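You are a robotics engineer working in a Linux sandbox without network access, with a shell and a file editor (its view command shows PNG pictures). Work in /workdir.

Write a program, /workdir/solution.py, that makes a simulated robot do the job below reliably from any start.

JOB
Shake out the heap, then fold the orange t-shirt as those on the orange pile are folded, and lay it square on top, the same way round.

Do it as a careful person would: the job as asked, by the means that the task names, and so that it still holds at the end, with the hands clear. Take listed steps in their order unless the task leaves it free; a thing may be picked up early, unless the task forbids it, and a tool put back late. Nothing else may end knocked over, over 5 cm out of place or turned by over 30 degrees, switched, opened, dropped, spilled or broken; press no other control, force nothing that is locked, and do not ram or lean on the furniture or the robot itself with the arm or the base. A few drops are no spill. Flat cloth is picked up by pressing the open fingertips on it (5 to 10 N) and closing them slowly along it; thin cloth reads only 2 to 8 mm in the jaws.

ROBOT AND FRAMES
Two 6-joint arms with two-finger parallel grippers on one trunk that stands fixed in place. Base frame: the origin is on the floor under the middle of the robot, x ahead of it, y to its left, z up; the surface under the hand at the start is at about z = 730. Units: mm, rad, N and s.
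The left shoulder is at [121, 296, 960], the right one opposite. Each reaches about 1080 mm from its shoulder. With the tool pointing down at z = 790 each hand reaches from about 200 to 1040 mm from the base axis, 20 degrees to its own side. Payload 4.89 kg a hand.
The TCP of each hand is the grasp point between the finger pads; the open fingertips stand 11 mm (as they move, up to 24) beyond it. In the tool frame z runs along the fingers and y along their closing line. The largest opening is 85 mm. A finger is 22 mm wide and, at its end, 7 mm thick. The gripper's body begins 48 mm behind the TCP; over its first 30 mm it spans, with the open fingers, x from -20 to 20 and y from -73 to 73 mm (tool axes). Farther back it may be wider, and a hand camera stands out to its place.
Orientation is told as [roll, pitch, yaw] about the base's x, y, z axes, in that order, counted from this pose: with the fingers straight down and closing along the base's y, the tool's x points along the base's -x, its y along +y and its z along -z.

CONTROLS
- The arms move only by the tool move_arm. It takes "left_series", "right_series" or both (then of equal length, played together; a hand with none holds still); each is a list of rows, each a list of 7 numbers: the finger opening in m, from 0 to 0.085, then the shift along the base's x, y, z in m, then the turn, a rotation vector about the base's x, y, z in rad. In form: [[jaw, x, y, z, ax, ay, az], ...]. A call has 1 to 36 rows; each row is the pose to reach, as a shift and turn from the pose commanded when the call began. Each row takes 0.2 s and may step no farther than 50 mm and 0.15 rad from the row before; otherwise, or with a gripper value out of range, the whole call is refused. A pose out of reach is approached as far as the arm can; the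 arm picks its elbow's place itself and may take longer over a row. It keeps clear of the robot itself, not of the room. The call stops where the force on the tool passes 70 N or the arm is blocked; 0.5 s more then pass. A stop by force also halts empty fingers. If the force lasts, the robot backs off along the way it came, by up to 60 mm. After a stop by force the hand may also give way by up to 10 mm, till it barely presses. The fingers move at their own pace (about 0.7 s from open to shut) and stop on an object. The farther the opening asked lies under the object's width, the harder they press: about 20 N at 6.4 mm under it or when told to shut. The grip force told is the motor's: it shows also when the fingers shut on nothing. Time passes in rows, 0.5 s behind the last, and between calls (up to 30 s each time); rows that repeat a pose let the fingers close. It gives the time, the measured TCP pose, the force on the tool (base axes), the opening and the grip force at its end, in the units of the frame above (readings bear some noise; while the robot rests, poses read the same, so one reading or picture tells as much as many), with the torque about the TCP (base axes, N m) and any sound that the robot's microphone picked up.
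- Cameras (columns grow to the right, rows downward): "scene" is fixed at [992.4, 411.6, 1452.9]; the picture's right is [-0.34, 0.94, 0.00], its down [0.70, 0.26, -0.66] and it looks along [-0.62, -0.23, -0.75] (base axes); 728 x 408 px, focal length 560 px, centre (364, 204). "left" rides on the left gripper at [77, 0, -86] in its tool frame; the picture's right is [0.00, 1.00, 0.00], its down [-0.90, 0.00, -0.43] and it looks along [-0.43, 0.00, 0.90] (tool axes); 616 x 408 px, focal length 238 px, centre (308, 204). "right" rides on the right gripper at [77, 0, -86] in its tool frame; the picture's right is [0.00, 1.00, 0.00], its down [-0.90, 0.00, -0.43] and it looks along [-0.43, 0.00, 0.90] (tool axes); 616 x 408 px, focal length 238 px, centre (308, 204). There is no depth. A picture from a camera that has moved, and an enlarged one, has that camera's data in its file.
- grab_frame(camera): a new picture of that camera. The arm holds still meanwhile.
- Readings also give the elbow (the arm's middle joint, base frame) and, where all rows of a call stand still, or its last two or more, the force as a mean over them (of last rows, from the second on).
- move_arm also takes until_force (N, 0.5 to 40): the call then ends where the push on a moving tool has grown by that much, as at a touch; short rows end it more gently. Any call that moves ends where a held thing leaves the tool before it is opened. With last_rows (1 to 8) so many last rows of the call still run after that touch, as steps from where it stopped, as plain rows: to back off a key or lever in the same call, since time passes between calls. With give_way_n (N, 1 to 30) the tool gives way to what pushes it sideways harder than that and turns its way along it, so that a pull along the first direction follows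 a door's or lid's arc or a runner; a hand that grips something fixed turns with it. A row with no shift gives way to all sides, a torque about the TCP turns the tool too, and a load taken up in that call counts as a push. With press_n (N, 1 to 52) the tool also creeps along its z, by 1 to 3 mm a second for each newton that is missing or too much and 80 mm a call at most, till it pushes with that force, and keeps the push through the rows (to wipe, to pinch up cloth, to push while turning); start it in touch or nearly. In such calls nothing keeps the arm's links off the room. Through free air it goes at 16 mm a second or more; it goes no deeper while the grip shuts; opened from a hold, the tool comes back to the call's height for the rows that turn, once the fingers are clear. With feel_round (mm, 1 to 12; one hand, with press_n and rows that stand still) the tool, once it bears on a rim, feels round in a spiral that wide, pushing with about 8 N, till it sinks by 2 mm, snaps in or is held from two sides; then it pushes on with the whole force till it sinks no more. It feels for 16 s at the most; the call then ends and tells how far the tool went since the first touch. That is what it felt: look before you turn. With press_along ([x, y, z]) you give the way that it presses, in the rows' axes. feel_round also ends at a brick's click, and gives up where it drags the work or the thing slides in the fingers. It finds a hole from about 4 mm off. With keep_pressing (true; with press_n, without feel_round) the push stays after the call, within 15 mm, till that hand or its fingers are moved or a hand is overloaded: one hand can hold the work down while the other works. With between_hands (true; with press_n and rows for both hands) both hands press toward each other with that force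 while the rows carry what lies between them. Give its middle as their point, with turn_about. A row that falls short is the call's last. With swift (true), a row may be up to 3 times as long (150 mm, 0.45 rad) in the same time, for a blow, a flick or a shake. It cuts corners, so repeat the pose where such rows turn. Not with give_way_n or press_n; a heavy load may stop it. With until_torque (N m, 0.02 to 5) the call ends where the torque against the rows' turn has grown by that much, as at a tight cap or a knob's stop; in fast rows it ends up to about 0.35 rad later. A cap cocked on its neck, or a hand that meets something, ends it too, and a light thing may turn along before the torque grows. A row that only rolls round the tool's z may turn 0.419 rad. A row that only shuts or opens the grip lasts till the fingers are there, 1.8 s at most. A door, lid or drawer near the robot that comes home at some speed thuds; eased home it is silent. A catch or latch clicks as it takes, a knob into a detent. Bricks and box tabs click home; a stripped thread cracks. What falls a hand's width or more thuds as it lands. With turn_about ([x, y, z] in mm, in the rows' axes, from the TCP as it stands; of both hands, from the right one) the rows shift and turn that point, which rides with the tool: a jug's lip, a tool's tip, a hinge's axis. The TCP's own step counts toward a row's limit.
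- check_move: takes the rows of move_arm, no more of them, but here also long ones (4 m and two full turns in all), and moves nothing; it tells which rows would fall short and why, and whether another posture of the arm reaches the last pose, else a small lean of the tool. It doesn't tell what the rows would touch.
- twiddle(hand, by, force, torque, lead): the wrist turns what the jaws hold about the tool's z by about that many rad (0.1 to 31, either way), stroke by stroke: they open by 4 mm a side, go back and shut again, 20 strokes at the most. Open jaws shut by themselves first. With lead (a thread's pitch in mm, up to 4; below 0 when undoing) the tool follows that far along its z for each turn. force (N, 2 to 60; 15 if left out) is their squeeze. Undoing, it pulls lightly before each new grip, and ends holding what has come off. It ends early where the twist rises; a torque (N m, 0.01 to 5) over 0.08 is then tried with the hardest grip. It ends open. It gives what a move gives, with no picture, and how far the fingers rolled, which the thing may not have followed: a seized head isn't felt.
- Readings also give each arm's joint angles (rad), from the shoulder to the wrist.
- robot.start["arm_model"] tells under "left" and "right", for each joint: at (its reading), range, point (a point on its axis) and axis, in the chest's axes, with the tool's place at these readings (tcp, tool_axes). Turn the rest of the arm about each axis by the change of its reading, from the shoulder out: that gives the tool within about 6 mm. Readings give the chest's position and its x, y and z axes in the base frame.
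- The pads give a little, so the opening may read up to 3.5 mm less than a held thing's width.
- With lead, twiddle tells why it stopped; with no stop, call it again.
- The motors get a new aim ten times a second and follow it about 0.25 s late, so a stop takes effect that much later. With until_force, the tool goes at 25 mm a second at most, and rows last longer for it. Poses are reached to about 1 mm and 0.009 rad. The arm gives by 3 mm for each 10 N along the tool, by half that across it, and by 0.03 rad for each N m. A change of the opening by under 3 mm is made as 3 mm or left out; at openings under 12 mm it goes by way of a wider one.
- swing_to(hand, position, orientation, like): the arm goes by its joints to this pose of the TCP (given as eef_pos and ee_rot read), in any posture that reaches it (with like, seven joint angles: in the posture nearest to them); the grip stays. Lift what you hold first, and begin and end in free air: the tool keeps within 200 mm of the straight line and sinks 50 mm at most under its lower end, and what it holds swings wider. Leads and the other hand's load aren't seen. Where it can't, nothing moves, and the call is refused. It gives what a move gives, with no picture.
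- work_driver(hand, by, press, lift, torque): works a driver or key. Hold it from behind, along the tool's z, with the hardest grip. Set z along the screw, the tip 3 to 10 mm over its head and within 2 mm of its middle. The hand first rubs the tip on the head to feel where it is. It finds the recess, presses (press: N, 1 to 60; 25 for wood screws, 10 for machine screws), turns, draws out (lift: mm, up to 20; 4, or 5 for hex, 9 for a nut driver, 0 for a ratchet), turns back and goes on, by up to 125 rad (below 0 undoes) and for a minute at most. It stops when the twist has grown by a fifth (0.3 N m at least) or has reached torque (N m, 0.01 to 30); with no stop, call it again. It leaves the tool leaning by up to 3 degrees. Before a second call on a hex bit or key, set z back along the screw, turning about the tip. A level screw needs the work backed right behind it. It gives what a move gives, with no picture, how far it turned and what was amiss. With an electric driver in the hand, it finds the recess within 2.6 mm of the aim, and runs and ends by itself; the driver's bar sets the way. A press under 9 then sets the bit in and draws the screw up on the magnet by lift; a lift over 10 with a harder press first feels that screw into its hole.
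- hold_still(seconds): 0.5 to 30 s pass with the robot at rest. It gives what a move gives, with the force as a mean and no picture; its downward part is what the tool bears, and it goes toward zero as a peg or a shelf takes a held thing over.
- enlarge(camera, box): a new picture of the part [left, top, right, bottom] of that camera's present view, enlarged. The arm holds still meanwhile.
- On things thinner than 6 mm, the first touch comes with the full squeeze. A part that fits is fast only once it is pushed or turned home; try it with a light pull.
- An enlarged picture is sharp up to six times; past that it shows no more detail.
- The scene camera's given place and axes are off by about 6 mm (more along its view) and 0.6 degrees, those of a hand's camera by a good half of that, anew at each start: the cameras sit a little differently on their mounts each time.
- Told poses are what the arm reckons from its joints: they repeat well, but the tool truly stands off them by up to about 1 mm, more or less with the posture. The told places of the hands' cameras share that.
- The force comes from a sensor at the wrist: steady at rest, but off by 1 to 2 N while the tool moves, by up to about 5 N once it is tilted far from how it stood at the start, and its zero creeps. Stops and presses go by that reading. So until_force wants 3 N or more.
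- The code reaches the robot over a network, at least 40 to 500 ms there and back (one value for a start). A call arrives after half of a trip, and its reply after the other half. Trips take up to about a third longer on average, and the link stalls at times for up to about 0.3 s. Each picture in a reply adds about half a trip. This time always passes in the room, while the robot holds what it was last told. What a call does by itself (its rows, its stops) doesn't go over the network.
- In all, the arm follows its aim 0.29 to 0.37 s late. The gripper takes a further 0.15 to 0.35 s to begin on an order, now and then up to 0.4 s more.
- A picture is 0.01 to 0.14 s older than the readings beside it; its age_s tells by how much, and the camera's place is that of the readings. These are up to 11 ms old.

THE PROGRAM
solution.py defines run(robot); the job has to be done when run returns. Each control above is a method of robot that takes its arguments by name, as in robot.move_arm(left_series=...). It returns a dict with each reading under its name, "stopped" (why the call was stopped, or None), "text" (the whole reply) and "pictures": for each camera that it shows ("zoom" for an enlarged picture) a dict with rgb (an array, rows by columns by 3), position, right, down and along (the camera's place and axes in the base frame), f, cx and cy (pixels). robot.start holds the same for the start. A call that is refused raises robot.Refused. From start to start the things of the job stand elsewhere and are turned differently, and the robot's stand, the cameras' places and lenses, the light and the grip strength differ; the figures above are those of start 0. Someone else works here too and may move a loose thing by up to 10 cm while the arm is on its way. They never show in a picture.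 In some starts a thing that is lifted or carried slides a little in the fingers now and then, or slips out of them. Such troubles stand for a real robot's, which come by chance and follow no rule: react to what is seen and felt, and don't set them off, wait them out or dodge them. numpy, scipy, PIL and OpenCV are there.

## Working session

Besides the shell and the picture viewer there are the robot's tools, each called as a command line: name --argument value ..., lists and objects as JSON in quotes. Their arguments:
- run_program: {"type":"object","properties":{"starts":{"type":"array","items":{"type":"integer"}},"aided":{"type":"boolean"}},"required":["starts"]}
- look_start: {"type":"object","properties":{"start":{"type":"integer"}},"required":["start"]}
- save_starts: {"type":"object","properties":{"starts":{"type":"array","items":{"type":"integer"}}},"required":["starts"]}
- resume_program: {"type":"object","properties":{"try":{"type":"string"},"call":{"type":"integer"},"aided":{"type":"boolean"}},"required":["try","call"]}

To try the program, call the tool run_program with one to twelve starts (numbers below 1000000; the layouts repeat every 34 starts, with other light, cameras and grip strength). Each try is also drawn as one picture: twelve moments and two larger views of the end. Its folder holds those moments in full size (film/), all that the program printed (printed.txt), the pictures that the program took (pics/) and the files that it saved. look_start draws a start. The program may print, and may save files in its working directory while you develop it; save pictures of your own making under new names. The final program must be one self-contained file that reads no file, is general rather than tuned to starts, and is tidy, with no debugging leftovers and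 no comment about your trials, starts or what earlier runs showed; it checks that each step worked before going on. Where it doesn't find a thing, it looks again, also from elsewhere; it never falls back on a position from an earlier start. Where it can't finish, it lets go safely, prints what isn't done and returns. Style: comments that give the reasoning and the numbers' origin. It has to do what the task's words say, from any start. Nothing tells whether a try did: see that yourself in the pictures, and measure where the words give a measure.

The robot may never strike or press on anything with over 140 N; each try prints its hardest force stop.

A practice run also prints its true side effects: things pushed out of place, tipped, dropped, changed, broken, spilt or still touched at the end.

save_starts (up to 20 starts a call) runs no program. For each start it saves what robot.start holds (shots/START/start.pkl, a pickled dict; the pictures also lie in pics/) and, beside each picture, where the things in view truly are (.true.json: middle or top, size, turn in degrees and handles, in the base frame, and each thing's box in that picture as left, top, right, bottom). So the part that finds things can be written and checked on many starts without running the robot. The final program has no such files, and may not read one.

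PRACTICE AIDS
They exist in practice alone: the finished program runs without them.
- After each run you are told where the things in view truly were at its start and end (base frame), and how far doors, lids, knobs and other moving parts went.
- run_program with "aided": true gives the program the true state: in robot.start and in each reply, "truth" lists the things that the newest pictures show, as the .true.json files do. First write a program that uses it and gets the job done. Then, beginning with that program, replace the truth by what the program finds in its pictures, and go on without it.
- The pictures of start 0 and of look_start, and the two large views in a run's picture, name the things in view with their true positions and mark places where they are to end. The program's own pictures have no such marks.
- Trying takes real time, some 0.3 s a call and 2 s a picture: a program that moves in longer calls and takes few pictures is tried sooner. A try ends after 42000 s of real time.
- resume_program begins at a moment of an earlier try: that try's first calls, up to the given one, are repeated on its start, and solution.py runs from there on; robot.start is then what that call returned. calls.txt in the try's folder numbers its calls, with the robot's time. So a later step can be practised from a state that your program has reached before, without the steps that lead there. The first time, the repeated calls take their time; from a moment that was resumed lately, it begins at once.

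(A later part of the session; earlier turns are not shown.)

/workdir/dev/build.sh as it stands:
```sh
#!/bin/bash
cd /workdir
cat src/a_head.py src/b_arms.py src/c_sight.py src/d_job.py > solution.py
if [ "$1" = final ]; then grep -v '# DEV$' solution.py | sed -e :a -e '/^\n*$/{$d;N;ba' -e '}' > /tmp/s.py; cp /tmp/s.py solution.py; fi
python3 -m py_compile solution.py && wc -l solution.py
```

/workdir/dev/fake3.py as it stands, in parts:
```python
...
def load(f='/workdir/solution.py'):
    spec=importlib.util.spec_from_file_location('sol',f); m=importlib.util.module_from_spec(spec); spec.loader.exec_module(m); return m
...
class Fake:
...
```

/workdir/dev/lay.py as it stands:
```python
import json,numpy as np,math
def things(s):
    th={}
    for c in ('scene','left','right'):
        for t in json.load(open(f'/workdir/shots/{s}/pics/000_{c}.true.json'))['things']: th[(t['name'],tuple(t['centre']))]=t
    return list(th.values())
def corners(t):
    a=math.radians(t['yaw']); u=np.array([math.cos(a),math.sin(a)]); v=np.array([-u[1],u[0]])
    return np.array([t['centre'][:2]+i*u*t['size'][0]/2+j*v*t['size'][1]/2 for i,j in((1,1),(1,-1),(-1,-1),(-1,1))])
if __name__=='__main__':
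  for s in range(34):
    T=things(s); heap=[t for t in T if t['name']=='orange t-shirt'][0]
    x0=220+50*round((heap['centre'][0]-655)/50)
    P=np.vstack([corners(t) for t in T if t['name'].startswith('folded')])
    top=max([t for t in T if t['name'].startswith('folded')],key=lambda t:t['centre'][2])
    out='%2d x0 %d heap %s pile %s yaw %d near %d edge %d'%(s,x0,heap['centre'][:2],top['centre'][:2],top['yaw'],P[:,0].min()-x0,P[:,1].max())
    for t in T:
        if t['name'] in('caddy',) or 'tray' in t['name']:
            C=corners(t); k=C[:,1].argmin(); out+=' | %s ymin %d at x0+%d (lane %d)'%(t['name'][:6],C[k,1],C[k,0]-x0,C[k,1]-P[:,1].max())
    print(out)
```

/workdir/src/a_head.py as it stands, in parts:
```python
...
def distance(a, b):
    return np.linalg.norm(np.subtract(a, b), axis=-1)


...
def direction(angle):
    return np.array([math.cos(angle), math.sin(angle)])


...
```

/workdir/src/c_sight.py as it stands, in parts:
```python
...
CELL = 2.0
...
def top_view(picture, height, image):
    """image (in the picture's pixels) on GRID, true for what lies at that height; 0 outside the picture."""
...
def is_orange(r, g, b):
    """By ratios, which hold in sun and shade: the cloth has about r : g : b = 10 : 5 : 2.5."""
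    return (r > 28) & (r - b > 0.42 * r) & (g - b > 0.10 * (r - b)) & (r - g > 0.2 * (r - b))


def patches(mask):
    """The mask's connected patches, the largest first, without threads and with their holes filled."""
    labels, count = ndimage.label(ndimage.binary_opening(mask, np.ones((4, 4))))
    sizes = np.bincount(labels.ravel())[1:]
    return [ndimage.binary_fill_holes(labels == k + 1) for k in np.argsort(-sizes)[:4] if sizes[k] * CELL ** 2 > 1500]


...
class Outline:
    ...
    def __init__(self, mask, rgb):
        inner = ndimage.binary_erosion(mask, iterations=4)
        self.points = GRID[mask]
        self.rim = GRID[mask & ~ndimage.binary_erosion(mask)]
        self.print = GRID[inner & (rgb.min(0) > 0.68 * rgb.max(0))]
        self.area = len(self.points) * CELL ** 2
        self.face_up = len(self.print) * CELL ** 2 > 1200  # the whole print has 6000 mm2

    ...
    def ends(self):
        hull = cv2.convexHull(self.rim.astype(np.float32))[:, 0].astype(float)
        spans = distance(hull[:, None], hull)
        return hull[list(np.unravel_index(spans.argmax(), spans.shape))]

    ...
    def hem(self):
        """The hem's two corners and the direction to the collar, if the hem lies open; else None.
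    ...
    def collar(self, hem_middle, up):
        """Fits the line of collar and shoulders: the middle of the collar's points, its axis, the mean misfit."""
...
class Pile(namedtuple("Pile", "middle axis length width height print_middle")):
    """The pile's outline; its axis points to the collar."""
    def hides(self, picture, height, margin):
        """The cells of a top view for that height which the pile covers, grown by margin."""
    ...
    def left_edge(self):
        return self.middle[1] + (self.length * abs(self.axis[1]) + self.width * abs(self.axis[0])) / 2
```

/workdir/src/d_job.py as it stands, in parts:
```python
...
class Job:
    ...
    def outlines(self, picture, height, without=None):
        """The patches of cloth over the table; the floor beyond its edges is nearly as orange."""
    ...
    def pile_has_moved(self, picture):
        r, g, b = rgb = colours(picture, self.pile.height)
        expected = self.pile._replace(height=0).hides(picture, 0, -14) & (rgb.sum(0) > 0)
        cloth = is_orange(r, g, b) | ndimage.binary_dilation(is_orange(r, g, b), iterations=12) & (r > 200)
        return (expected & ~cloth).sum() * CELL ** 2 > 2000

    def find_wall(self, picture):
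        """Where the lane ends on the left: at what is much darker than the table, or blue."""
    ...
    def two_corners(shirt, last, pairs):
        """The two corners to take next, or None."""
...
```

```bash
cd /workdir; cat > dev/t2.py <<'EOF'
import sys; sys.path.insert(0,'/workdir/dev')
import fake3 as F, os, glob, pickle, numpy as np, cv2, lay, math
m=F.load()
def job_for(start):
    r=F.Fake(start,m); job=m.Job(r); job.near=r.x0
    P=sorted([t for t in r.T if t['name'].startswith('folded')],key=lambda t:t['centre'][2])
    a=math.radians(P[1]['yaw']+90)
    job.pile=m.Pile((np.array(P[0]['centre'][:2])+P[1]['centre'][:2])/2,m.direction(a),240,200,42,None); job.right=P[0]['centre'][1]-150
    return job
def px(p): return (int((900-p[1])/2),int((1100-p[0])/2))
def canvas(p,h=5): return np.ascontiguousarray(m.top_view(p,h,p['rgb'])[::-1,::-1])
if __name__=='__main__':
  ims=[]
  for f in sys.argv[1:]:
    start=int(f.split('start')[1].split('/')[0])%34; job=job_for(start); p=pickle.load(open(f,'rb'))
    sh=job.outlines(p,5,job.pile.hides(p,5,6))[0]; hem=sh.hem(); im=canvas(p)
    for q in sh.rim: im[px(q)[::-1]]=(0,255,255)
    out='%s area %d print %d ends %d moved %s wall %d'%(f[5:],sh.area,len(sh.print)*4,m.distance(*sh.ends()),job.pile_has_moved(p),job.find_wall(p)-job.pile.left_edge())
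    if hem:
        c,up=hem; col,ax,mis=sh.collar(np.mean(c,0),up)
        out+=' | hem w %d len %d misfit %.1f'%(m.distance(*c),m.distance(col,np.mean(c,0)),mis)
        for q in c: cv2.circle(im,px(q),4,(255,0,0),-1)
        cv2.circle(im,px(col),4,(0,0,255),-1)
    else:
        for q in sh.ends(): cv2.circle(im,px(q),4,(255,0,255),-1)
        t=job.two_corners(sh,'two',1)
        for q in t or []: cv2.circle(im,px(q),7,(255,255,255),2)
    print(out); cv2.putText(im,f[5:-4],(90,95),0,0.55,(255,255,0),2); ims.append(im[70:470,80:470])
  cols=5
  while len(ims)%cols: ims.append(np.zeros_like(ims[0]))
  cv2.imwrite('view/a.png',np.vstack([np.hstack(ims[i:i+cols]) for i in range(0,len(ims),cols)])[...,::-1])
EOF
python3 dev/t2.py $(ls runs/009_start*/lay[1-9]z.pkl)
```

```text
009_start0/lay1z.pkl area 54012 print 0 ends 469 moved False wall 515
009_start0/lay2z.pkl area 75276 print 792 ends 517 moved False wall 520
009_start0/lay3z.pkl area 51768 print 236 ends 476 moved False wall 520
009_start0/lay4z.pkl area 42856 print 40 ends 485 moved False wall 520
009_start0/lay5z.pkl area 140828 print 252 ends 518 moved False wall 517 | hem w 316 len 411 misfit 3.3
009_start0/lay6z.pkl area 142008 print 7372 ends 521 moved False wall 513 | hem w 286 len 424 misfit 1.3
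009_start10/lay1z.pkl area 57492 print 0 ends 473 moved False wall 508
009_start10/lay2z.pkl area 73184 print 4388 ends 472 moved False wall 506
009_start10/lay3z.pkl area 65852 print 2900 ends 476 moved False wall 504
009_start10/lay4z.pkl area 74456 print 0 ends 510 moved False wall 504
009_start10/lay5z.pkl area 94772 print 140 ends 448 moved False wall 504 | hem w 296 len 308 misfit 5.8
009_start10/lay6z.pkl area 58532 print 0 ends 484 moved False wall 506
009_start23/lay1z.pkl area 63768 print 1104 ends 428 moved False wall 515
009_start23/lay2z.pkl area 74520 print 0 ends 481 moved False wall 519
009_start23/lay3z.pkl area 106664 print 0 ends 483 moved False wall 515
009_start23/lay4z.pkl area 105964 print 0 ends 512 moved False wall 519 | hem w 308 len 322 misfit 6.7
009_start23/lay5z.pkl area 136608 print 0 ends 505 moved False wall 515 | hem w 314 len 409 misfit 3.0
009_start25/lay1z.pkl area 58564 print 0 ends 475 moved False wall 520
009_start25/lay2z.pkl area 102488 print 4292 ends 479 moved False wall 520
009_start25/lay3z.pkl area 89432 print 5628 ends 525 moved False wall 520
009_start25/lay4z.pkl area 93792 print 0 ends 510 moved False wall 520
009_start25/lay5z.pkl area 60040 print 0 ends 512 moved False wall 520
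009_start25/lay6z.pkl area 91296 print 0 ends 528 moved False wall 520
009_start3/lay1z.pkl area 48280 print 0 ends 460 moved False wall 520
009_start3/lay2z.pkl area 106256 print 2320 ends 511 moved False wall 520 | hem w 312 len 326 misfit 8.1
009_start3/lay3z.pkl area 137524 print 5936 ends 495 moved False wall 520 | hem w 304 len 426 misfit 1.8
009_start3/lay4z.pkl area 125992 print 0 ends 488 moved False wall 515 | hem w 312 len 391 misfit 2.3
009_start9/lay1z.pkl area 45292 print 0 ends 471 moved False wall 520
009_start9/lay2z.pkl area 108016 print 2548 ends 515 moved False wall 520 | hem w 315 len 335 misfit 10.4
009_start9/lay3z.pkl area 142876 print 6476 ends 507 moved False wall 520 | hem w 316 len 434 misfit 1.5
009_start9/lay4z.pkl area 66000 print 0 ends 496 moved False wall 520
009_start9/lay5z.pkl area 79464 print 0 ends 492 moved False wall 520
009_start9/lay6z.pkl area 109536 print 0 ends 494 moved False wall 520
```

View /workdir/view/a.png

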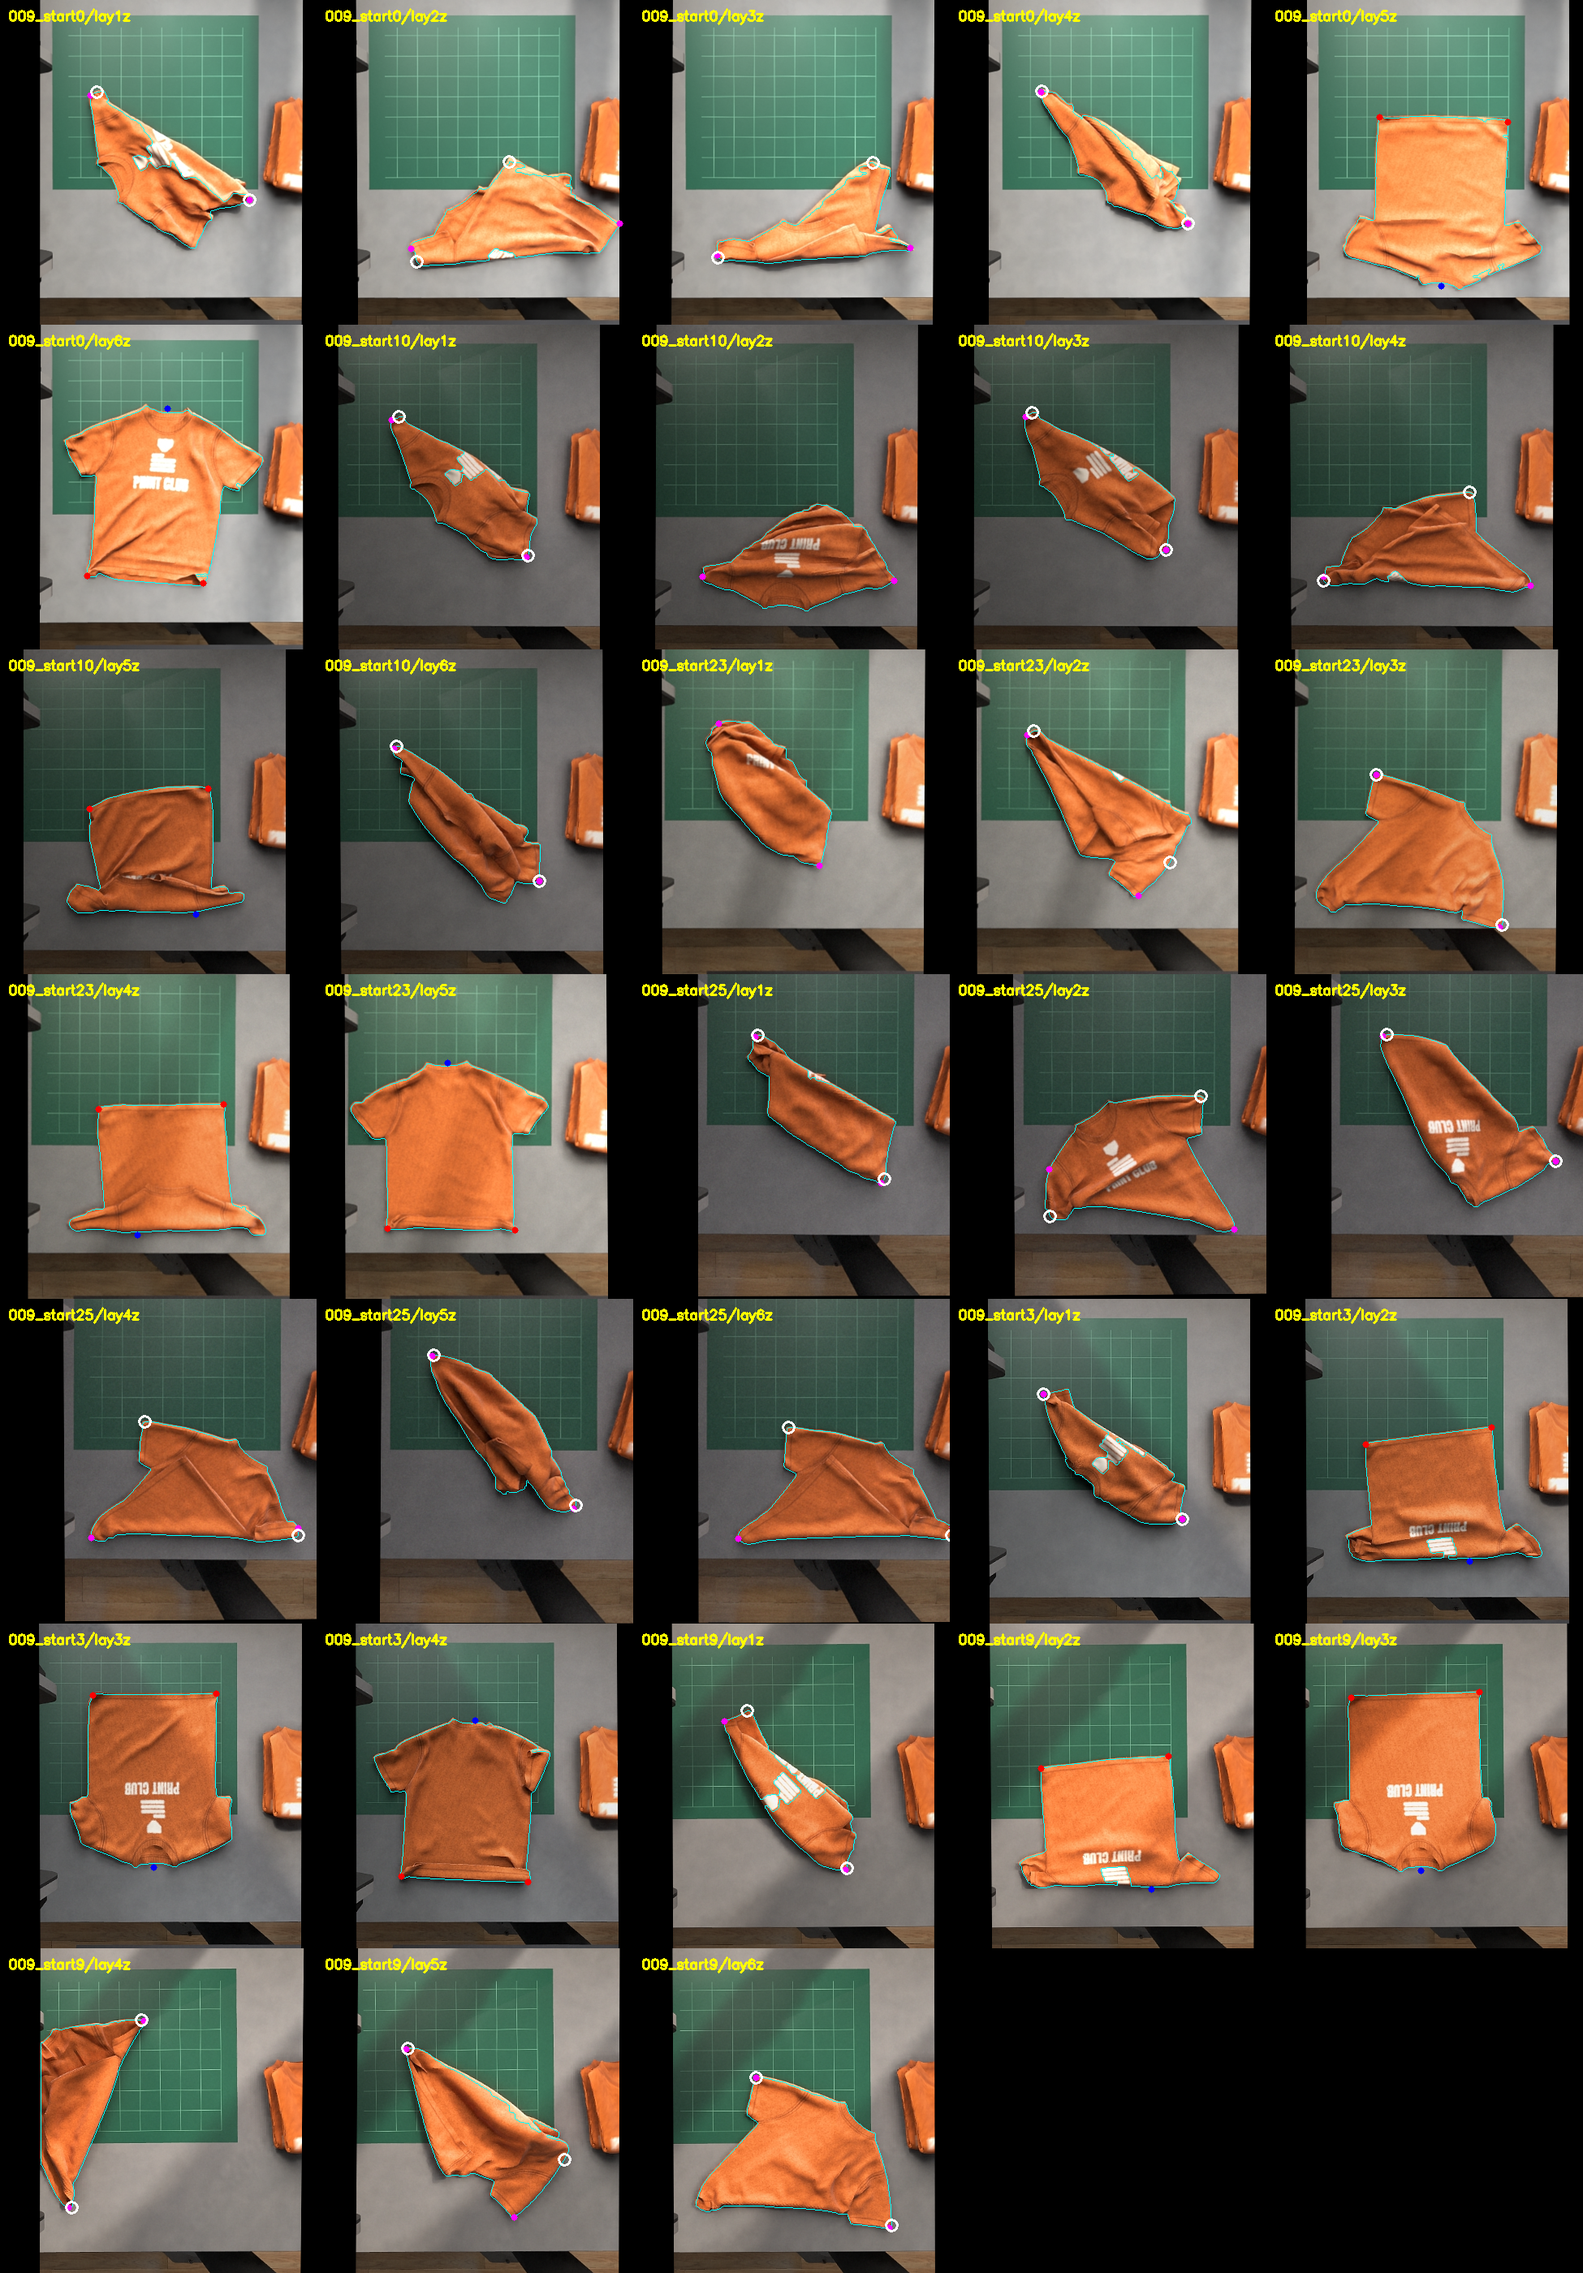

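```bash
cd /workdir; python3 - <<'EOF'
import pickle,numpy as np,cv2,glob,sys
sys.path.insert(0,'dev'); import fake3 as F
m=F.load()
from scipy import ndimage
for f in ['009_start0/lay4z','009_start9/lay5z','009_start0/lay5z']:
    p=pickle.load(open('runs/'+f+'.pkl','rb')); im=cv2.GaussianBlur(p['rgb'],(0,0),.8).astype(float)
    r,g,b=np.moveaxis(im,-1,0); sel=(r>235)&(r-b>25)&~m.is_orange(r,g,b)
    v=im[sel]; print(f,len(v)); 
    for lo in range(25,130,15):
        k=(v[:,0]-v[:,2]>lo)&(v[:,0]-v[:,2]<=lo+15); 
        if k.any(): print('  ',lo,k.sum(),v[k].mean(0).round(),(v[k][:,0]-v[k][:,1]).min().round())
# table colour cast over all start pictures
for s in range(34):
    p=pickle.load(open(f'shots/{s}/start.pkl','rb'))['pictures']['scene']; im=cv2.GaussianBlur(p['rgb'],(0,0),.8).astype(float)
    T=m.top_view(p,0,im.astype(np.float32)); G=m.GRID
    sel=(G[...,0]>330)&(G[...,0]<440)&(G[...,1]>150)&(G[...,1]<500); v=T[sel]; v=v[v.sum(1)>0]; k=v[:,0]>np.percentile(v[:,0],95)
    print(s,np.median(v,0).round(),v[k].mean(0).round(),end=' | ' if s%2==0 else '\n')
EOF
```

```text
009_start0/lay4z 2395
   25 57 [253. 245. 220.] 0.0
   40 183 [250. 242. 200.] -1.0
   55 359 [252. 237. 189.] 4.0
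   70 785 [253. 229. 175.] 14.0
   85 738 [253. 217. 160.] 25.0
   100 273 [253. 211. 150.] 36.0
009_start9/lay5z 1084
   25 92 [248. 237. 216.] 5.0
   40 76 [249. 233. 200.] 9.0
   55 123 [251. 226. 187.] 17.0
   70 242 [251. 216. 172.] 27.0
   85 398 [251. 206. 158.] 36.0
   100 153 [252. 200. 149.] 47.0
009_start0/lay5z 1366
   25 64 [254. 245. 221.] 5.0
   40 61 [254. 235. 206.] 10.0
   55 93 [254. 231. 188.] 11.0
   70 166 [254. 224. 175.] 18.0
   85 495 [253. 216. 160.] 27.0
   100 487 [254. 211. 150.] 38.0
0 [170. 159. 151.] [190. 178. 171.] | 1 [134. 133. 136.] [156. 154. 158.]
2 [113. 111. 113.] [120. 118. 120.] | 3 [129. 131. 132.] [141. 143. 143.]
4 [143. 134. 129.] [152. 142. 137.] | 5 [157. 154. 147.] [177. 174. 166.]
6 [153. 155. 152.] [170. 171. 168.] | 7 [149. 143. 134.] [157. 150. 141.]
8 [158. 146. 138.] [166. 154. 145.] | 9 [124. 120. 121.] [146. 141. 139.]
10 [138. 138. 141.] [157. 156. 159.] | 11 [118. 118. 118.] [131. 130. 130.]
12 [124. 126. 123.] [148. 149. 146.] | 13 [108. 106.  99.] [255. 254. 254.]
14 [113. 116. 118.] [158. 156. 151.] | 15 [121. 121. 117.] [145. 145. 141.]
16 [121. 121. 121.] [134. 133. 134.] | 17 [147. 144. 144.] [177. 173. 172.]
18 [185. 177. 166.] [202. 194. 182.] | 19 [ 99. 103. 108.] [108. 112. 118.]
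20 [104. 110. 114.] [238. 242. 245.] | 21 [183. 176. 173.] [189. 182. 178.]
22 [125. 127. 121.] [149. 151. 146.] | 23 [168. 161. 154.] [195. 187. 178.]
24 [133. 131. 127.] [150. 149. 144.] | 25 [110. 110. 113.] [128. 127. 131.]
26 [102. 108. 115.] [124. 129. 137.] | 27 [127. 129. 131.] [141. 145. 147.]
28 [112. 110. 110.] [170. 166. 166.] | 29 [130. 134. 138.] [140. 143. 147.]
30 [165. 158. 153.] [191. 181. 173.] | 31 [141. 130. 122.] [152. 141. 133.]
32 [183. 169. 164.] [192. 178. 171.] | 33 [102.  99.  97.] [113. 111. 109.]
```

```bash
cd /workdir; python3 - <<'EOF'
p='src/c_sight.py'; s=open(p).read()
s=s.replace('''    """By ratios, which hold in sun and shade: the cloth has about r : g : b = 10 : 5 : 2.5."""
    return (r > 28) & (r - b > 0.42 * r) & (g - b > 0.10 * (r - b)) & (r - g > 0.2 * (r - b))
''','''    """By ratios, which hold in light and shade (about r : g : b = 10 : 5 : 2.5) until the sun clips the red."""
    return ((r > 28) & (r - b > 0.42 * r) & (g - b > 0.10 * (r - b)) & (r - g > 0.2 * (r - b))
            | (r > 235) & (r - b > 52))
''')
s=s.replace('''    """The mask's connected patches, the largest first, without threads and with their holes filled."""
    labels, count = ndimage.label(ndimage.binary_opening(mask, np.ones((4, 4))))
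    sizes = np.bincount(labels.ravel())[1:]
    return [ndimage.binary_fill_holes(labels == k + 1) for k in np.argsort(-sizes)[:4] if sizes[k] * CELL ** 2 > 1500]
''','''    """The mask's connected patches, the largest first, without threads and without the gaps that the print leaves."""
    labels, count = ndimage.label(ndimage.binary_opening(mask, np.ones((4, 4))))
    sizes = np.bincount(labels.ravel())[1:]
    return [ndimage.binary_fill_holes(ndimage.binary_closing(labels == k + 1, iterations=7))
            for k in np.argsort(-sizes)[:4] if sizes[k] * CELL ** 2 > 1500]
''')
open(p,'w').write(s)
EOF
bash dev/build.sh; python3 dev/t2.py runs/009_start0/lay[1456]z.pkl runs/009_start9/lay[25]z.pkl runs/009_start3/lay[12]z.pkl runs/01[01]*/{flat,creased,strip,pack}.pkl runs/013*/pack.pkl
```

```text
947 solution.py
009_start0/lay1z.pkl area 67096 print 3140 ends 469 moved False wall 515
009_start0/lay4z.pkl area 48016 print 1120 ends 485 moved False wall 520
009_start0/lay5z.pkl area 141752 print 304 ends 518 moved False wall 517 | hem w 316 len 412 misfit 2.1
009_start0/lay6z.pkl area 142752 print 7420 ends 521 moved False wall 513 | hem w 286 len 425 misfit 1.3
009_start9/lay2z.pkl area 108796 print 2640 ends 515 moved False wall 520 | hem w 315 len 335 misfit 9.1
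009_start9/lay5z.pkl area 81780 print 48 ends 492 moved False wall 520
009_start3/lay1z.pkl area 52416 print 3036 ends 460 moved False wall 520
009_start3/lay2z.pkl area 108724 print 4396 ends 511 moved False wall 520 | hem w 312 len 326 misfit 6.5
010_start3/flat.pkl area 137876 print 5996 ends 497 moved False wall 520 | hem w 304 len 426 misfit 1.8
011_start9/flat.pkl area 143296 print 6340 ends 508 moved False wall 520 | hem w 318 len 435 misfit 1.4
010_start3/creased.pkl area 107948 print 44 ends 474 moved False wall 520
011_start9/creased.pkl area 105784 print 24 ends 472 moved False wall 520 | hem w 325 len 373 misfit 25.9
010_start3/strip.pkl area 74588 print 0 ends 457 moved False wall 511
011_start9/strip.pkl area 80076 print 0 ends 460 moved False wall 520
010_start3/pack.pkl area 42360 print 0 ends 281 moved False wall 507
011_start9/pack.pkl area 50684 print 0 ends 329 moved False wall 520 | hem w 272 len 227 misfit 8.1
013_start3/pack.pkl area 40396 print 0 ends 266 moved False wall 507
```

View /workdir/view/a.png

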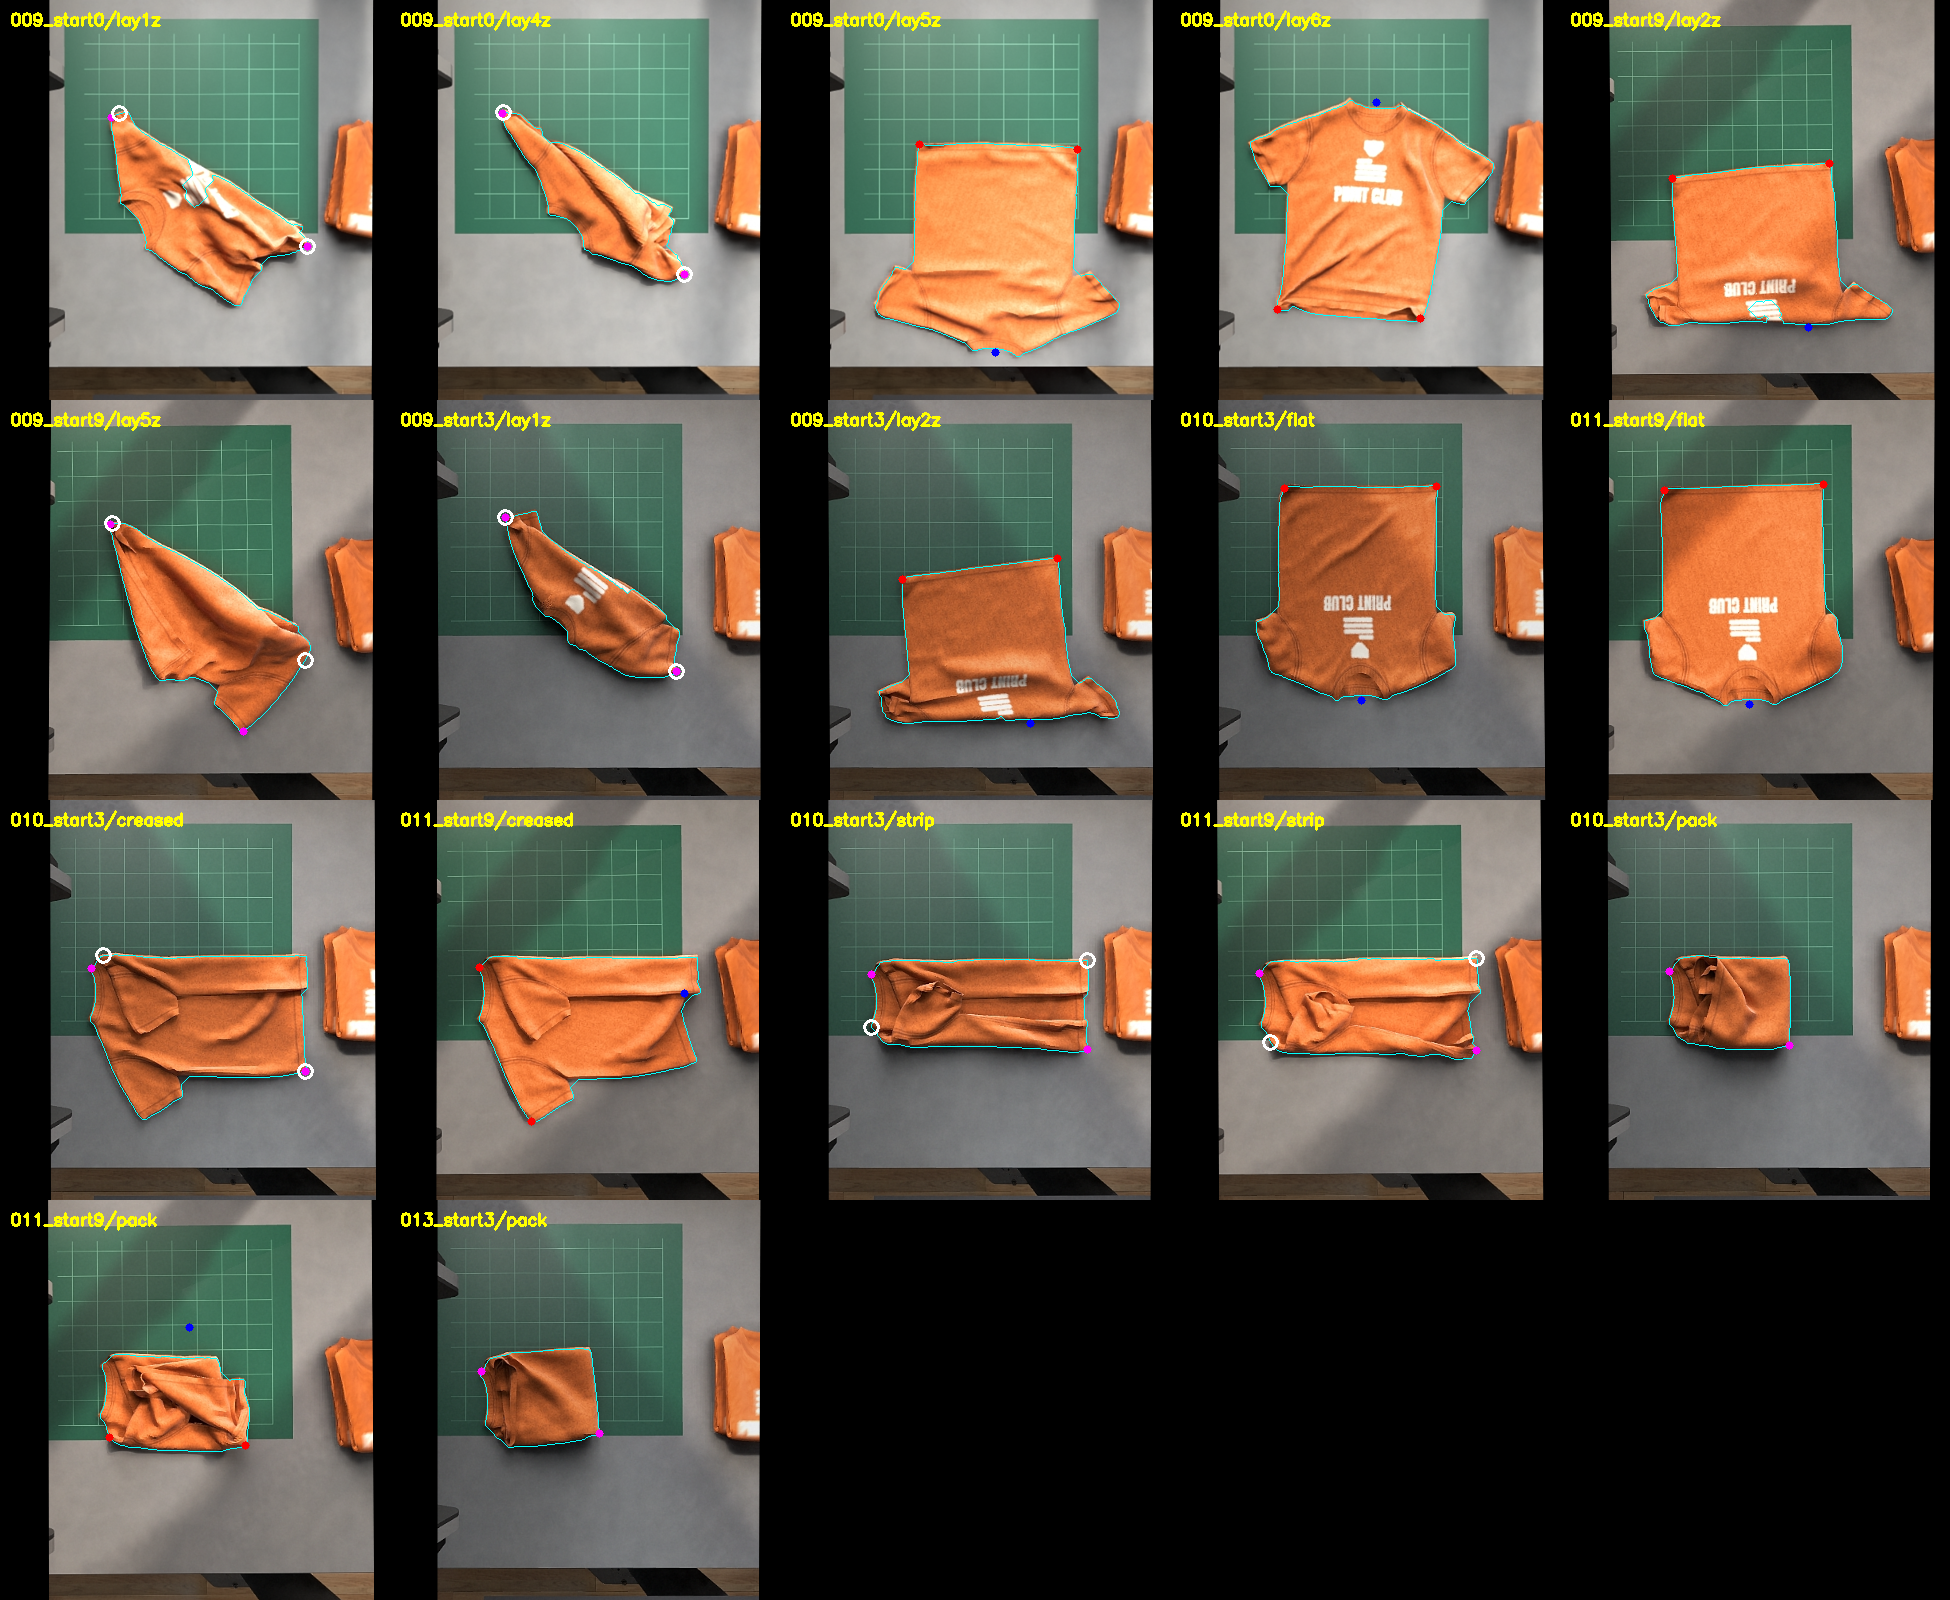

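```bash
cd /workdir; sed -i 's/self.print = GRID\[inner & (rgb.min(0) > 0.68 \* rgb.max(0))\]/self.print = GRID[inner \& (rgb.min(0) > 0.68 * rgb.max(0)) \& ~is_orange(*rgb)]/' src/c_sight.py; bash dev/build.sh
```

```text
947 solution.py
```

run_program --starts '[38,40,46,67,45,59,66,51,53,62,47,52]' --aided true

```text
start 38: the program ran to its end; ended at 18 s after 11 calls; force stops 0; side effects: none; picture: runs/014_start38/film.png
truly, at the start (base frame, mm): orange t-shirt middle [652.0, 394.0, 763.0], its own corners (two of the hem, then the upper outer ends) [[647.0, 350.0, 731.0], [641.0, 405.0, 732.0], [646.0, 510.0, 731.0], [715.0, 367.0, 733.0]], the middle of its top edge [649.0, 427.0, 782.0], 18% lying open; folded orange t-shirt middle [593.0, 55.0, 761.0], turned -68.0 degrees; folded orange t-shirt middle [600.0, 63.0, 740.0], turned -70.0 degrees; round brush middle [443.0, 663.0, 781.0], turned -95.0 degrees; rod oil bottle middle [447.0, 712.0, 786.0], turned -95.0 degrees; sheet cleaner bottle middle [452.0, 766.0, 789.0], turned -95.0 degrees; caddy middle [450.0, 740.0, 746.0], turned -95.0 degrees; glue stick middle [457.0, 818.0, 778.0], turned -95.0 degrees
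truly, at the end (base frame, mm): orange t-shirt middle [652.0, 394.0, 763.0], its own corners (two of the hem, then the upper outer ends) [[647.0, 350.0, 731.0], [641.0, 405.0, 732.0], [646.0, 510.0, 731.0], [715.0, 367.0, 733.0]], the middle of its top edge [649.0, 427.0, 782.0], 18% lying open

start 40: the program ran to its end; ended at 19 s after 9 calls; force stops 0; side effects: none; picture: runs/014_start40/film.png
truly, at the start (base frame, mm): orange t-shirt middle [708.0, 326.0, 763.0], its own corners (two of the hem, then the upper outer ends) [[713.0, 371.0, 731.0], [719.0, 315.0, 732.0], [714.0, 210.0, 731.0], [645.0, 353.0, 733.0]], the middle of its top edge [711.0, 293.0, 782.0], 18% lying open; sheet cleaner bottle middle [430.0, 666.0, 789.0], turned -94.0 degrees; rod oil bottle middle [426.0, 612.0, 786.0], turned -94.0 degrees; round brush middle [422.0, 563.0, 781.0], turned -94.0 degrees; glue stick middle [434.0, 718.0, 778.0], turned -94.0 degrees; caddy middle [428.0, 640.0, 746.0], turned -94.0 degrees; folded orange t-shirt middle [638.0, -53.0, 761.0], turned -100.0 degrees; folded orange t-shirt middle [648.0, -56.0, 740.0], turned -103.0 degrees; tray middle [740.0, 790.0, 745.0], turned -90.0 degrees; towel middle [769.0, 796.0, 753.0], its own corners [[759.0, 806.0, 735.0], [708.0, 695.0, 739.0], [795.0, 716.0, 735.0], [821.0, 914.0, 735.0]], 27% lying open
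truly, at the end (base frame, mm): orange t-shirt middle [708.0, 326.0, 763.0], its own corners (two of the hem, then the upper outer ends) [[713.0, 371.0, 731.0], [719.0, 315.0, 732.0], [714.0, 210.0, 731.0], [645.0, 353.0, 733.0]], the middle of its top edge [711.0, 293.0, 782.0], 18% lying open

start 46: the program ran to its end; ended at 16 s after 9 calls; force stops 0; side effects: none; picture: runs/014_start46/film.png
truly, at the start (base frame, mm): orange t-shirt middle [708.0, 326.0, 763.0], its own corners (two of the hem, then the upper outer ends) [[713.0, 370.0, 731.0], [719.0, 315.0, 732.0], [714.0, 210.0, 731.0], [645.0, 353.0, 733.0]], the middle of its top edge [711.0, 293.0, 782.0], 18% lying open; round brush middle [420.0, 588.0, 781.0], turned -93.0 degrees; folded orange t-shirt middle [641.0, -6.0, 761.0], turned -70.0 degrees; folded orange t-shirt middle [649.0, 3.0, 740.0], turned -73.0 degrees; rod oil bottle middle [422.0, 638.0, 786.0], turned -93.0 degrees; sheet cleaner bottle middle [425.0, 692.0, 789.0], turned -93.0 degrees; caddy middle [424.0, 666.0, 746.0], turned -93.0 degrees; glue stick middle [427.0, 744.0, 778.0], turned -93.0 degrees
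truly, at the end (base frame, mm): orange t-shirt middle [708.0, 326.0, 763.0], its own corners (two of the hem, then the upper outer ends) [[713.0, 370.0, 731.0], [719.0, 315.0, 732.0], [714.0, 210.0, 731.0], [645.0, 353.0, 733.0]], the middle of its top edge [711.0, 293.0, 782.0], 18% lying open

start 67: the program ran to its end; ended at 18 s after 9 calls; force stops 0; side effects: none; picture: runs/014_start67/film.png
truly, at the start (base frame, mm): orange t-shirt middle [652.0, 344.0, 763.0], its own corners (two of the hem, then the upper outer ends) [[647.0, 300.0, 731.0], [641.0, 355.0, 732.0], [646.0, 460.0, 731.0], [715.0, 317.0, 733.0]], the middle of its top edge [649.0, 377.0, 782.0], 18% lying open; round brush middle [487.0, 631.0, 781.0], turned -59.0 degrees; rod oil bottle middle [461.0, 674.0, 786.0], turned -59.0 degrees; sheet cleaner bottle middle [433.0, 720.0, 789.0], turned -59.0 degrees; caddy middle [447.0, 698.0, 746.0], turned -59.0 degrees; glue stick middle [407.0, 765.0, 778.0], turned -59.0 degrees; folded orange t-shirt middle [600.0, 19.0, 761.0], turned -91.0 degrees; folded orange t-shirt middle [610.0, 20.0, 740.0], turned -94.0 degrees
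truly, at the end (base frame, mm): orange t-shirt middle [652.0, 344.0, 763.0], its own corners (two of the hem, then the upper outer ends) [[647.0, 300.0, 731.0], [641.0, 355.0, 732.0], [646.0, 460.0, 731.0], [715.0, 317.0, 733.0]], the middle of its top edge [649.0, 377.0, 782.0], 18% lying open

start 45: the program ran to its end; ended at 16 s after 9 calls; force stops 0; side effects: none; picture: runs/014_start45/film.png
truly, at the start (base frame, mm): orange t-shirt middle [752.0, 394.0, 763.0], its own corners (two of the hem, then the upper outer ends) [[747.0, 350.0, 731.0], [741.0, 405.0, 732.0], [746.0, 510.0, 731.0], [815.0, 367.0, 733.0]], the middle of its top edge [749.0, 427.0, 782.0], 18% lying open; folded orange t-shirt middle [682.0, 11.0, 761.0], turned -68.0 degrees; folded orange t-shirt middle [690.0, 19.0, 740.0], turned -70.0 degrees; round brush middle [591.0, 745.0, 781.0], turned -102.0 degrees
truly, at the end (base frame, mm): orange t-shirt middle [752.0, 394.0, 763.0], its own corners (two of the hem, then the upper outer ends) [[747.0, 350.0, 731.0], [741.0, 405.0, 732.0], [746.0, 510.0, 731.0], [815.0, 367.0, 733.0]], the middle of its top edge [749.0, 427.0, 782.0], 18% lying open

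start 59: the program ran to its end; ended at 14 s after 9 calls; force stops 0; side effects: none; picture: runs/014_start59/film.png
truly, at the start (base frame, mm): orange t-shirt middle [750.0, 302.0, 764.0], its own corners (two of the hem, then the upper outer ends) [[820.0, 310.0, 732.0], [763.0, 299.0, 731.0], [716.0, 399.0, 731.0], [802.0, 226.0, 731.0]], the middle of its top edge [660.0, 325.0, 732.0], 20% lying open; folded orange t-shirt middle [662.0, -84.0, 761.0], turned -105.0 degrees; folded orange t-shirt middle [671.0, -84.0, 740.0], turned -107.0 degrees; round brush middle [576.0, 699.0, 781.0], turned -58.0 degrees
truly, at the end (base frame, mm): orange t-shirt middle [750.0, 302.0, 764.0], its own corners (two of the hem, then the upper outer ends) [[820.0, 310.0, 732.0], [763.0, 299.0, 731.0], [716.0, 399.0, 731.0], [802.0, 226.0, 731.0]], the middle of its top edge [660.0, 325.0, 732.0], 20% lying open

start 66: the program ran to its end; ended at 15 s after 9 calls; force stops 0; side effects: none; picture: runs/014_start66/film.png
truly, at the start (base frame, mm): orange t-shirt middle [652.0, 294.0, 763.0], its own corners (two of the hem, then the upper outer ends) [[647.0, 250.0, 731.0], [641.0, 305.0, 732.0], [646.0, 410.0, 731.0], [715.0, 267.0, 733.0]], the middle of its top edge [649.0, 327.0, 782.0], 18% lying open; folded orange t-shirt middle [571.0, -89.0, 761.0], turned -106.0 degrees; folded orange t-shirt middle [580.0, -88.0, 740.0], turned -108.0 degrees; round brush middle [518.0, 688.0, 781.0], turned -96.0 degrees; rod oil bottle middle [524.0, 738.0, 786.0], turned -96.0 degrees; sheet cleaner bottle middle [530.0, 791.0, 789.0], turned -96.0 degrees; caddy middle [527.0, 766.0, 746.0], turned -96.0 degrees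; glue stick middle [536.0, 843.0, 778.0], turned -96.0 degrees
truly, at the end (base frame, mm): orange t-shirt middle [652.0, 294.0, 763.0], its own corners (two of the hem, then the upper outer ends) [[647.0, 250.0, 731.0], [641.0, 305.0, 732.0], [646.0, 410.0, 731.0], [715.0, 267.0, 733.0]], the middle of its top edge [649.0, 327.0, 782.0], 18% lying open; folded orange t-shirt middle [571.0, -89.0, 761.0], turned -106.0 degrees; folded orange t-shirt middle [580.0, -88.0, 740.0], turned -108.0 degrees

start 51: the program ran to its end; ended at 18 s after 9 calls; force stops 0; side effects: none; picture: runs/014_start51/film.png
truly, at the start (base frame, mm): orange t-shirt middle [658.0, 426.0, 763.0], its own corners (two of the hem, then the upper outer ends) [[663.0, 470.0, 731.0], [669.0, 415.0, 732.0], [664.0, 310.0, 731.0], [595.0, 453.0, 733.0]], the middle of its top edge [661.0, 393.0, 782.0], 18% lying open; folded orange t-shirt middle [591.0, 60.0, 761.0], turned -69.0 degrees; folded orange t-shirt middle [599.0, 69.0, 740.0], turned -72.0 degrees; round brush middle [509.0, 807.0, 781.0], turned -62.0 degrees
truly, at the end (base frame, mm): orange t-shirt middle [658.0, 426.0, 763.0], its own corners (two of the hem, then the upper outer ends) [[663.0, 470.0, 731.0], [669.0, 415.0, 732.0], [664.0, 310.0, 731.0], [595.0, 453.0, 733.0]], the middle of its top edge [661.0, 393.0, 782.0], 18% lying open

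start 53: the program ran to its end; ended at 18 s after 9 calls; force stops 0; side effects: none; picture: runs/014_start53/film.png
truly, at the start (base frame, mm): orange t-shirt middle [658.0, 426.0, 763.0], its own corners (two of the hem, then the upper outer ends) [[663.0, 470.0, 731.0], [669.0, 415.0, 732.0], [664.0, 310.0, 731.0], [595.0, 453.0, 733.0]], the middle of its top edge [661.0, 393.0, 782.0], 18% lying open; folded orange t-shirt middle [591.0, 57.0, 761.0], turned -112.0 degrees; folded orange t-shirt middle [600.0, 61.0, 740.0], turned -115.0 degrees; round brush middle [516.0, 822.0, 781.0], turned -72.0 degrees; rod oil bottle middle [501.0, 870.0, 786.0], turned -72.0 degrees; caddy middle [493.0, 896.0, 746.0], turned -72.0 degrees; sheet cleaner bottle middle [485.0, 921.0, 789.0], turned -72.0 degrees
truly, at the end (base frame, mm): orange t-shirt middle [658.0, 426.0, 763.0], its own corners (two of the hem, then the upper outer ends) [[663.0, 470.0, 731.0], [669.0, 415.0, 732.0], [664.0, 310.0, 731.0], [595.0, 453.0, 733.0]], the middle of its top edge [661.0, 393.0, 782.0], 18% lying open

start 62: the program ran to its end; ended at 21 s after 11 calls; force stops 0; side effects: none; picture: runs/014_start62/film.png
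truly, at the start (base frame, mm): orange t-shirt middle [658.0, 376.0, 763.0], its own corners (two of the hem, then the upper outer ends) [[663.0, 420.0, 731.0], [669.0, 365.0, 732.0], [664.0, 260.0, 731.0], [595.0, 403.0, 733.0]], the middle of its top edge [661.0, 343.0, 782.0], 18% lying open; folded orange t-shirt middle [594.0, 69.0, 761.0], turned -66.0 degrees; folded orange t-shirt middle [601.0, 76.0, 740.0], turned -68.0 degrees; round brush middle [452.0, 769.0, 781.0], turned -100.0 degrees; rod oil bottle middle [461.0, 819.0, 786.0], turned -100.0 degrees; sheet cleaner bottle middle [470.0, 872.0, 789.0], turned -100.0 degrees; caddy middle [466.0, 846.0, 746.0], turned -100.0 degrees
truly, at the end (base frame, mm): orange t-shirt middle [658.0, 376.0, 763.0], its own corners (two of the hem, then the upper outer ends) [[663.0, 420.0, 731.0], [669.0, 365.0, 732.0], [664.0, 260.0, 731.0], [595.0, 403.0, 733.0]], the middle of its top edge [661.0, 343.0, 782.0], 18% lying open

start 47: the program ran to its end; ended at 15 s after 9 calls; force stops 0; side effects: none; picture: runs/014_start47/film.png
truly, at the start (base frame, mm): orange t-shirt middle [651.0, 394.0, 763.0], its own corners (two of the hem, then the upper outer ends) [[647.0, 350.0, 731.0], [641.0, 405.0, 732.0], [646.0, 510.0, 731.0], [715.0, 367.0, 733.0]], the middle of its top edge [649.0, 427.0, 782.0], 18% lying open; round brush middle [514.0, 725.0, 781.0], turned -88.0 degrees; rod oil bottle middle [512.0, 775.0, 786.0], turned -88.0 degrees; sheet cleaner bottle middle [510.0, 829.0, 789.0], turned -88.0 degrees; folded orange t-shirt middle [581.0, 57.0, 761.0], turned -100.0 degrees; caddy middle [511.0, 803.0, 746.0], turned -88.0 degrees; folded orange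 t-shirt middle [591.0, 54.0, 740.0], turned -102.0 degrees; glue stick middle [508.0, 881.0, 778.0], turned -88.0 degrees
truly, at the end (base frame, mm): orange t-shirt middle [651.0, 394.0, 763.0], its own corners (two of the hem, then the upper outer ends) [[647.0, 350.0, 731.0], [641.0, 405.0, 732.0], [646.0, 510.0, 731.0], [715.0, 367.0, 733.0]], the middle of its top edge [649.0, 427.0, 782.0], 18% lying open

start 52: the program ran to its end; ended at 19 s after 9 calls; force stops 0; side effects: none; picture: runs/014_start52/film.png
truly, at the start (base frame, mm): orange t-shirt middle [658.0, 426.0, 763.0], its own corners (two of the hem, then the upper outer ends) [[663.0, 470.0, 731.0], [669.0, 415.0, 732.0], [664.0, 310.0, 731.0], [595.0, 453.0, 733.0]], the middle of its top edge [661.0, 393.0, 782.0], 18% lying open; folded orange t-shirt middle [596.0, 71.0, 761.0], turned -86.0 degrees; folded orange t-shirt middle [608.0, 77.0, 740.0], turned -89.0 degrees; round brush middle [430.0, 740.0, 781.0], turned -76.0 degrees; rod oil bottle middle [418.0, 789.0, 786.0], turned -76.0 degrees; sheet cleaner bottle middle [405.0, 841.0, 789.0], turned -76.0 degrees; caddy middle [412.0, 816.0, 746.0], turned -76.0 degrees
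truly, at the end (base frame, mm): orange t-shirt middle [658.0, 426.0, 763.0], its own corners (two of the hem, then the upper outer ends) [[663.0, 470.0, 731.0], [669.0, 415.0, 732.0], [664.0, 310.0, 731.0], [595.0, 453.0, 733.0]], the middle of its top edge [661.0, 393.0, 782.0], 18% lying open
```

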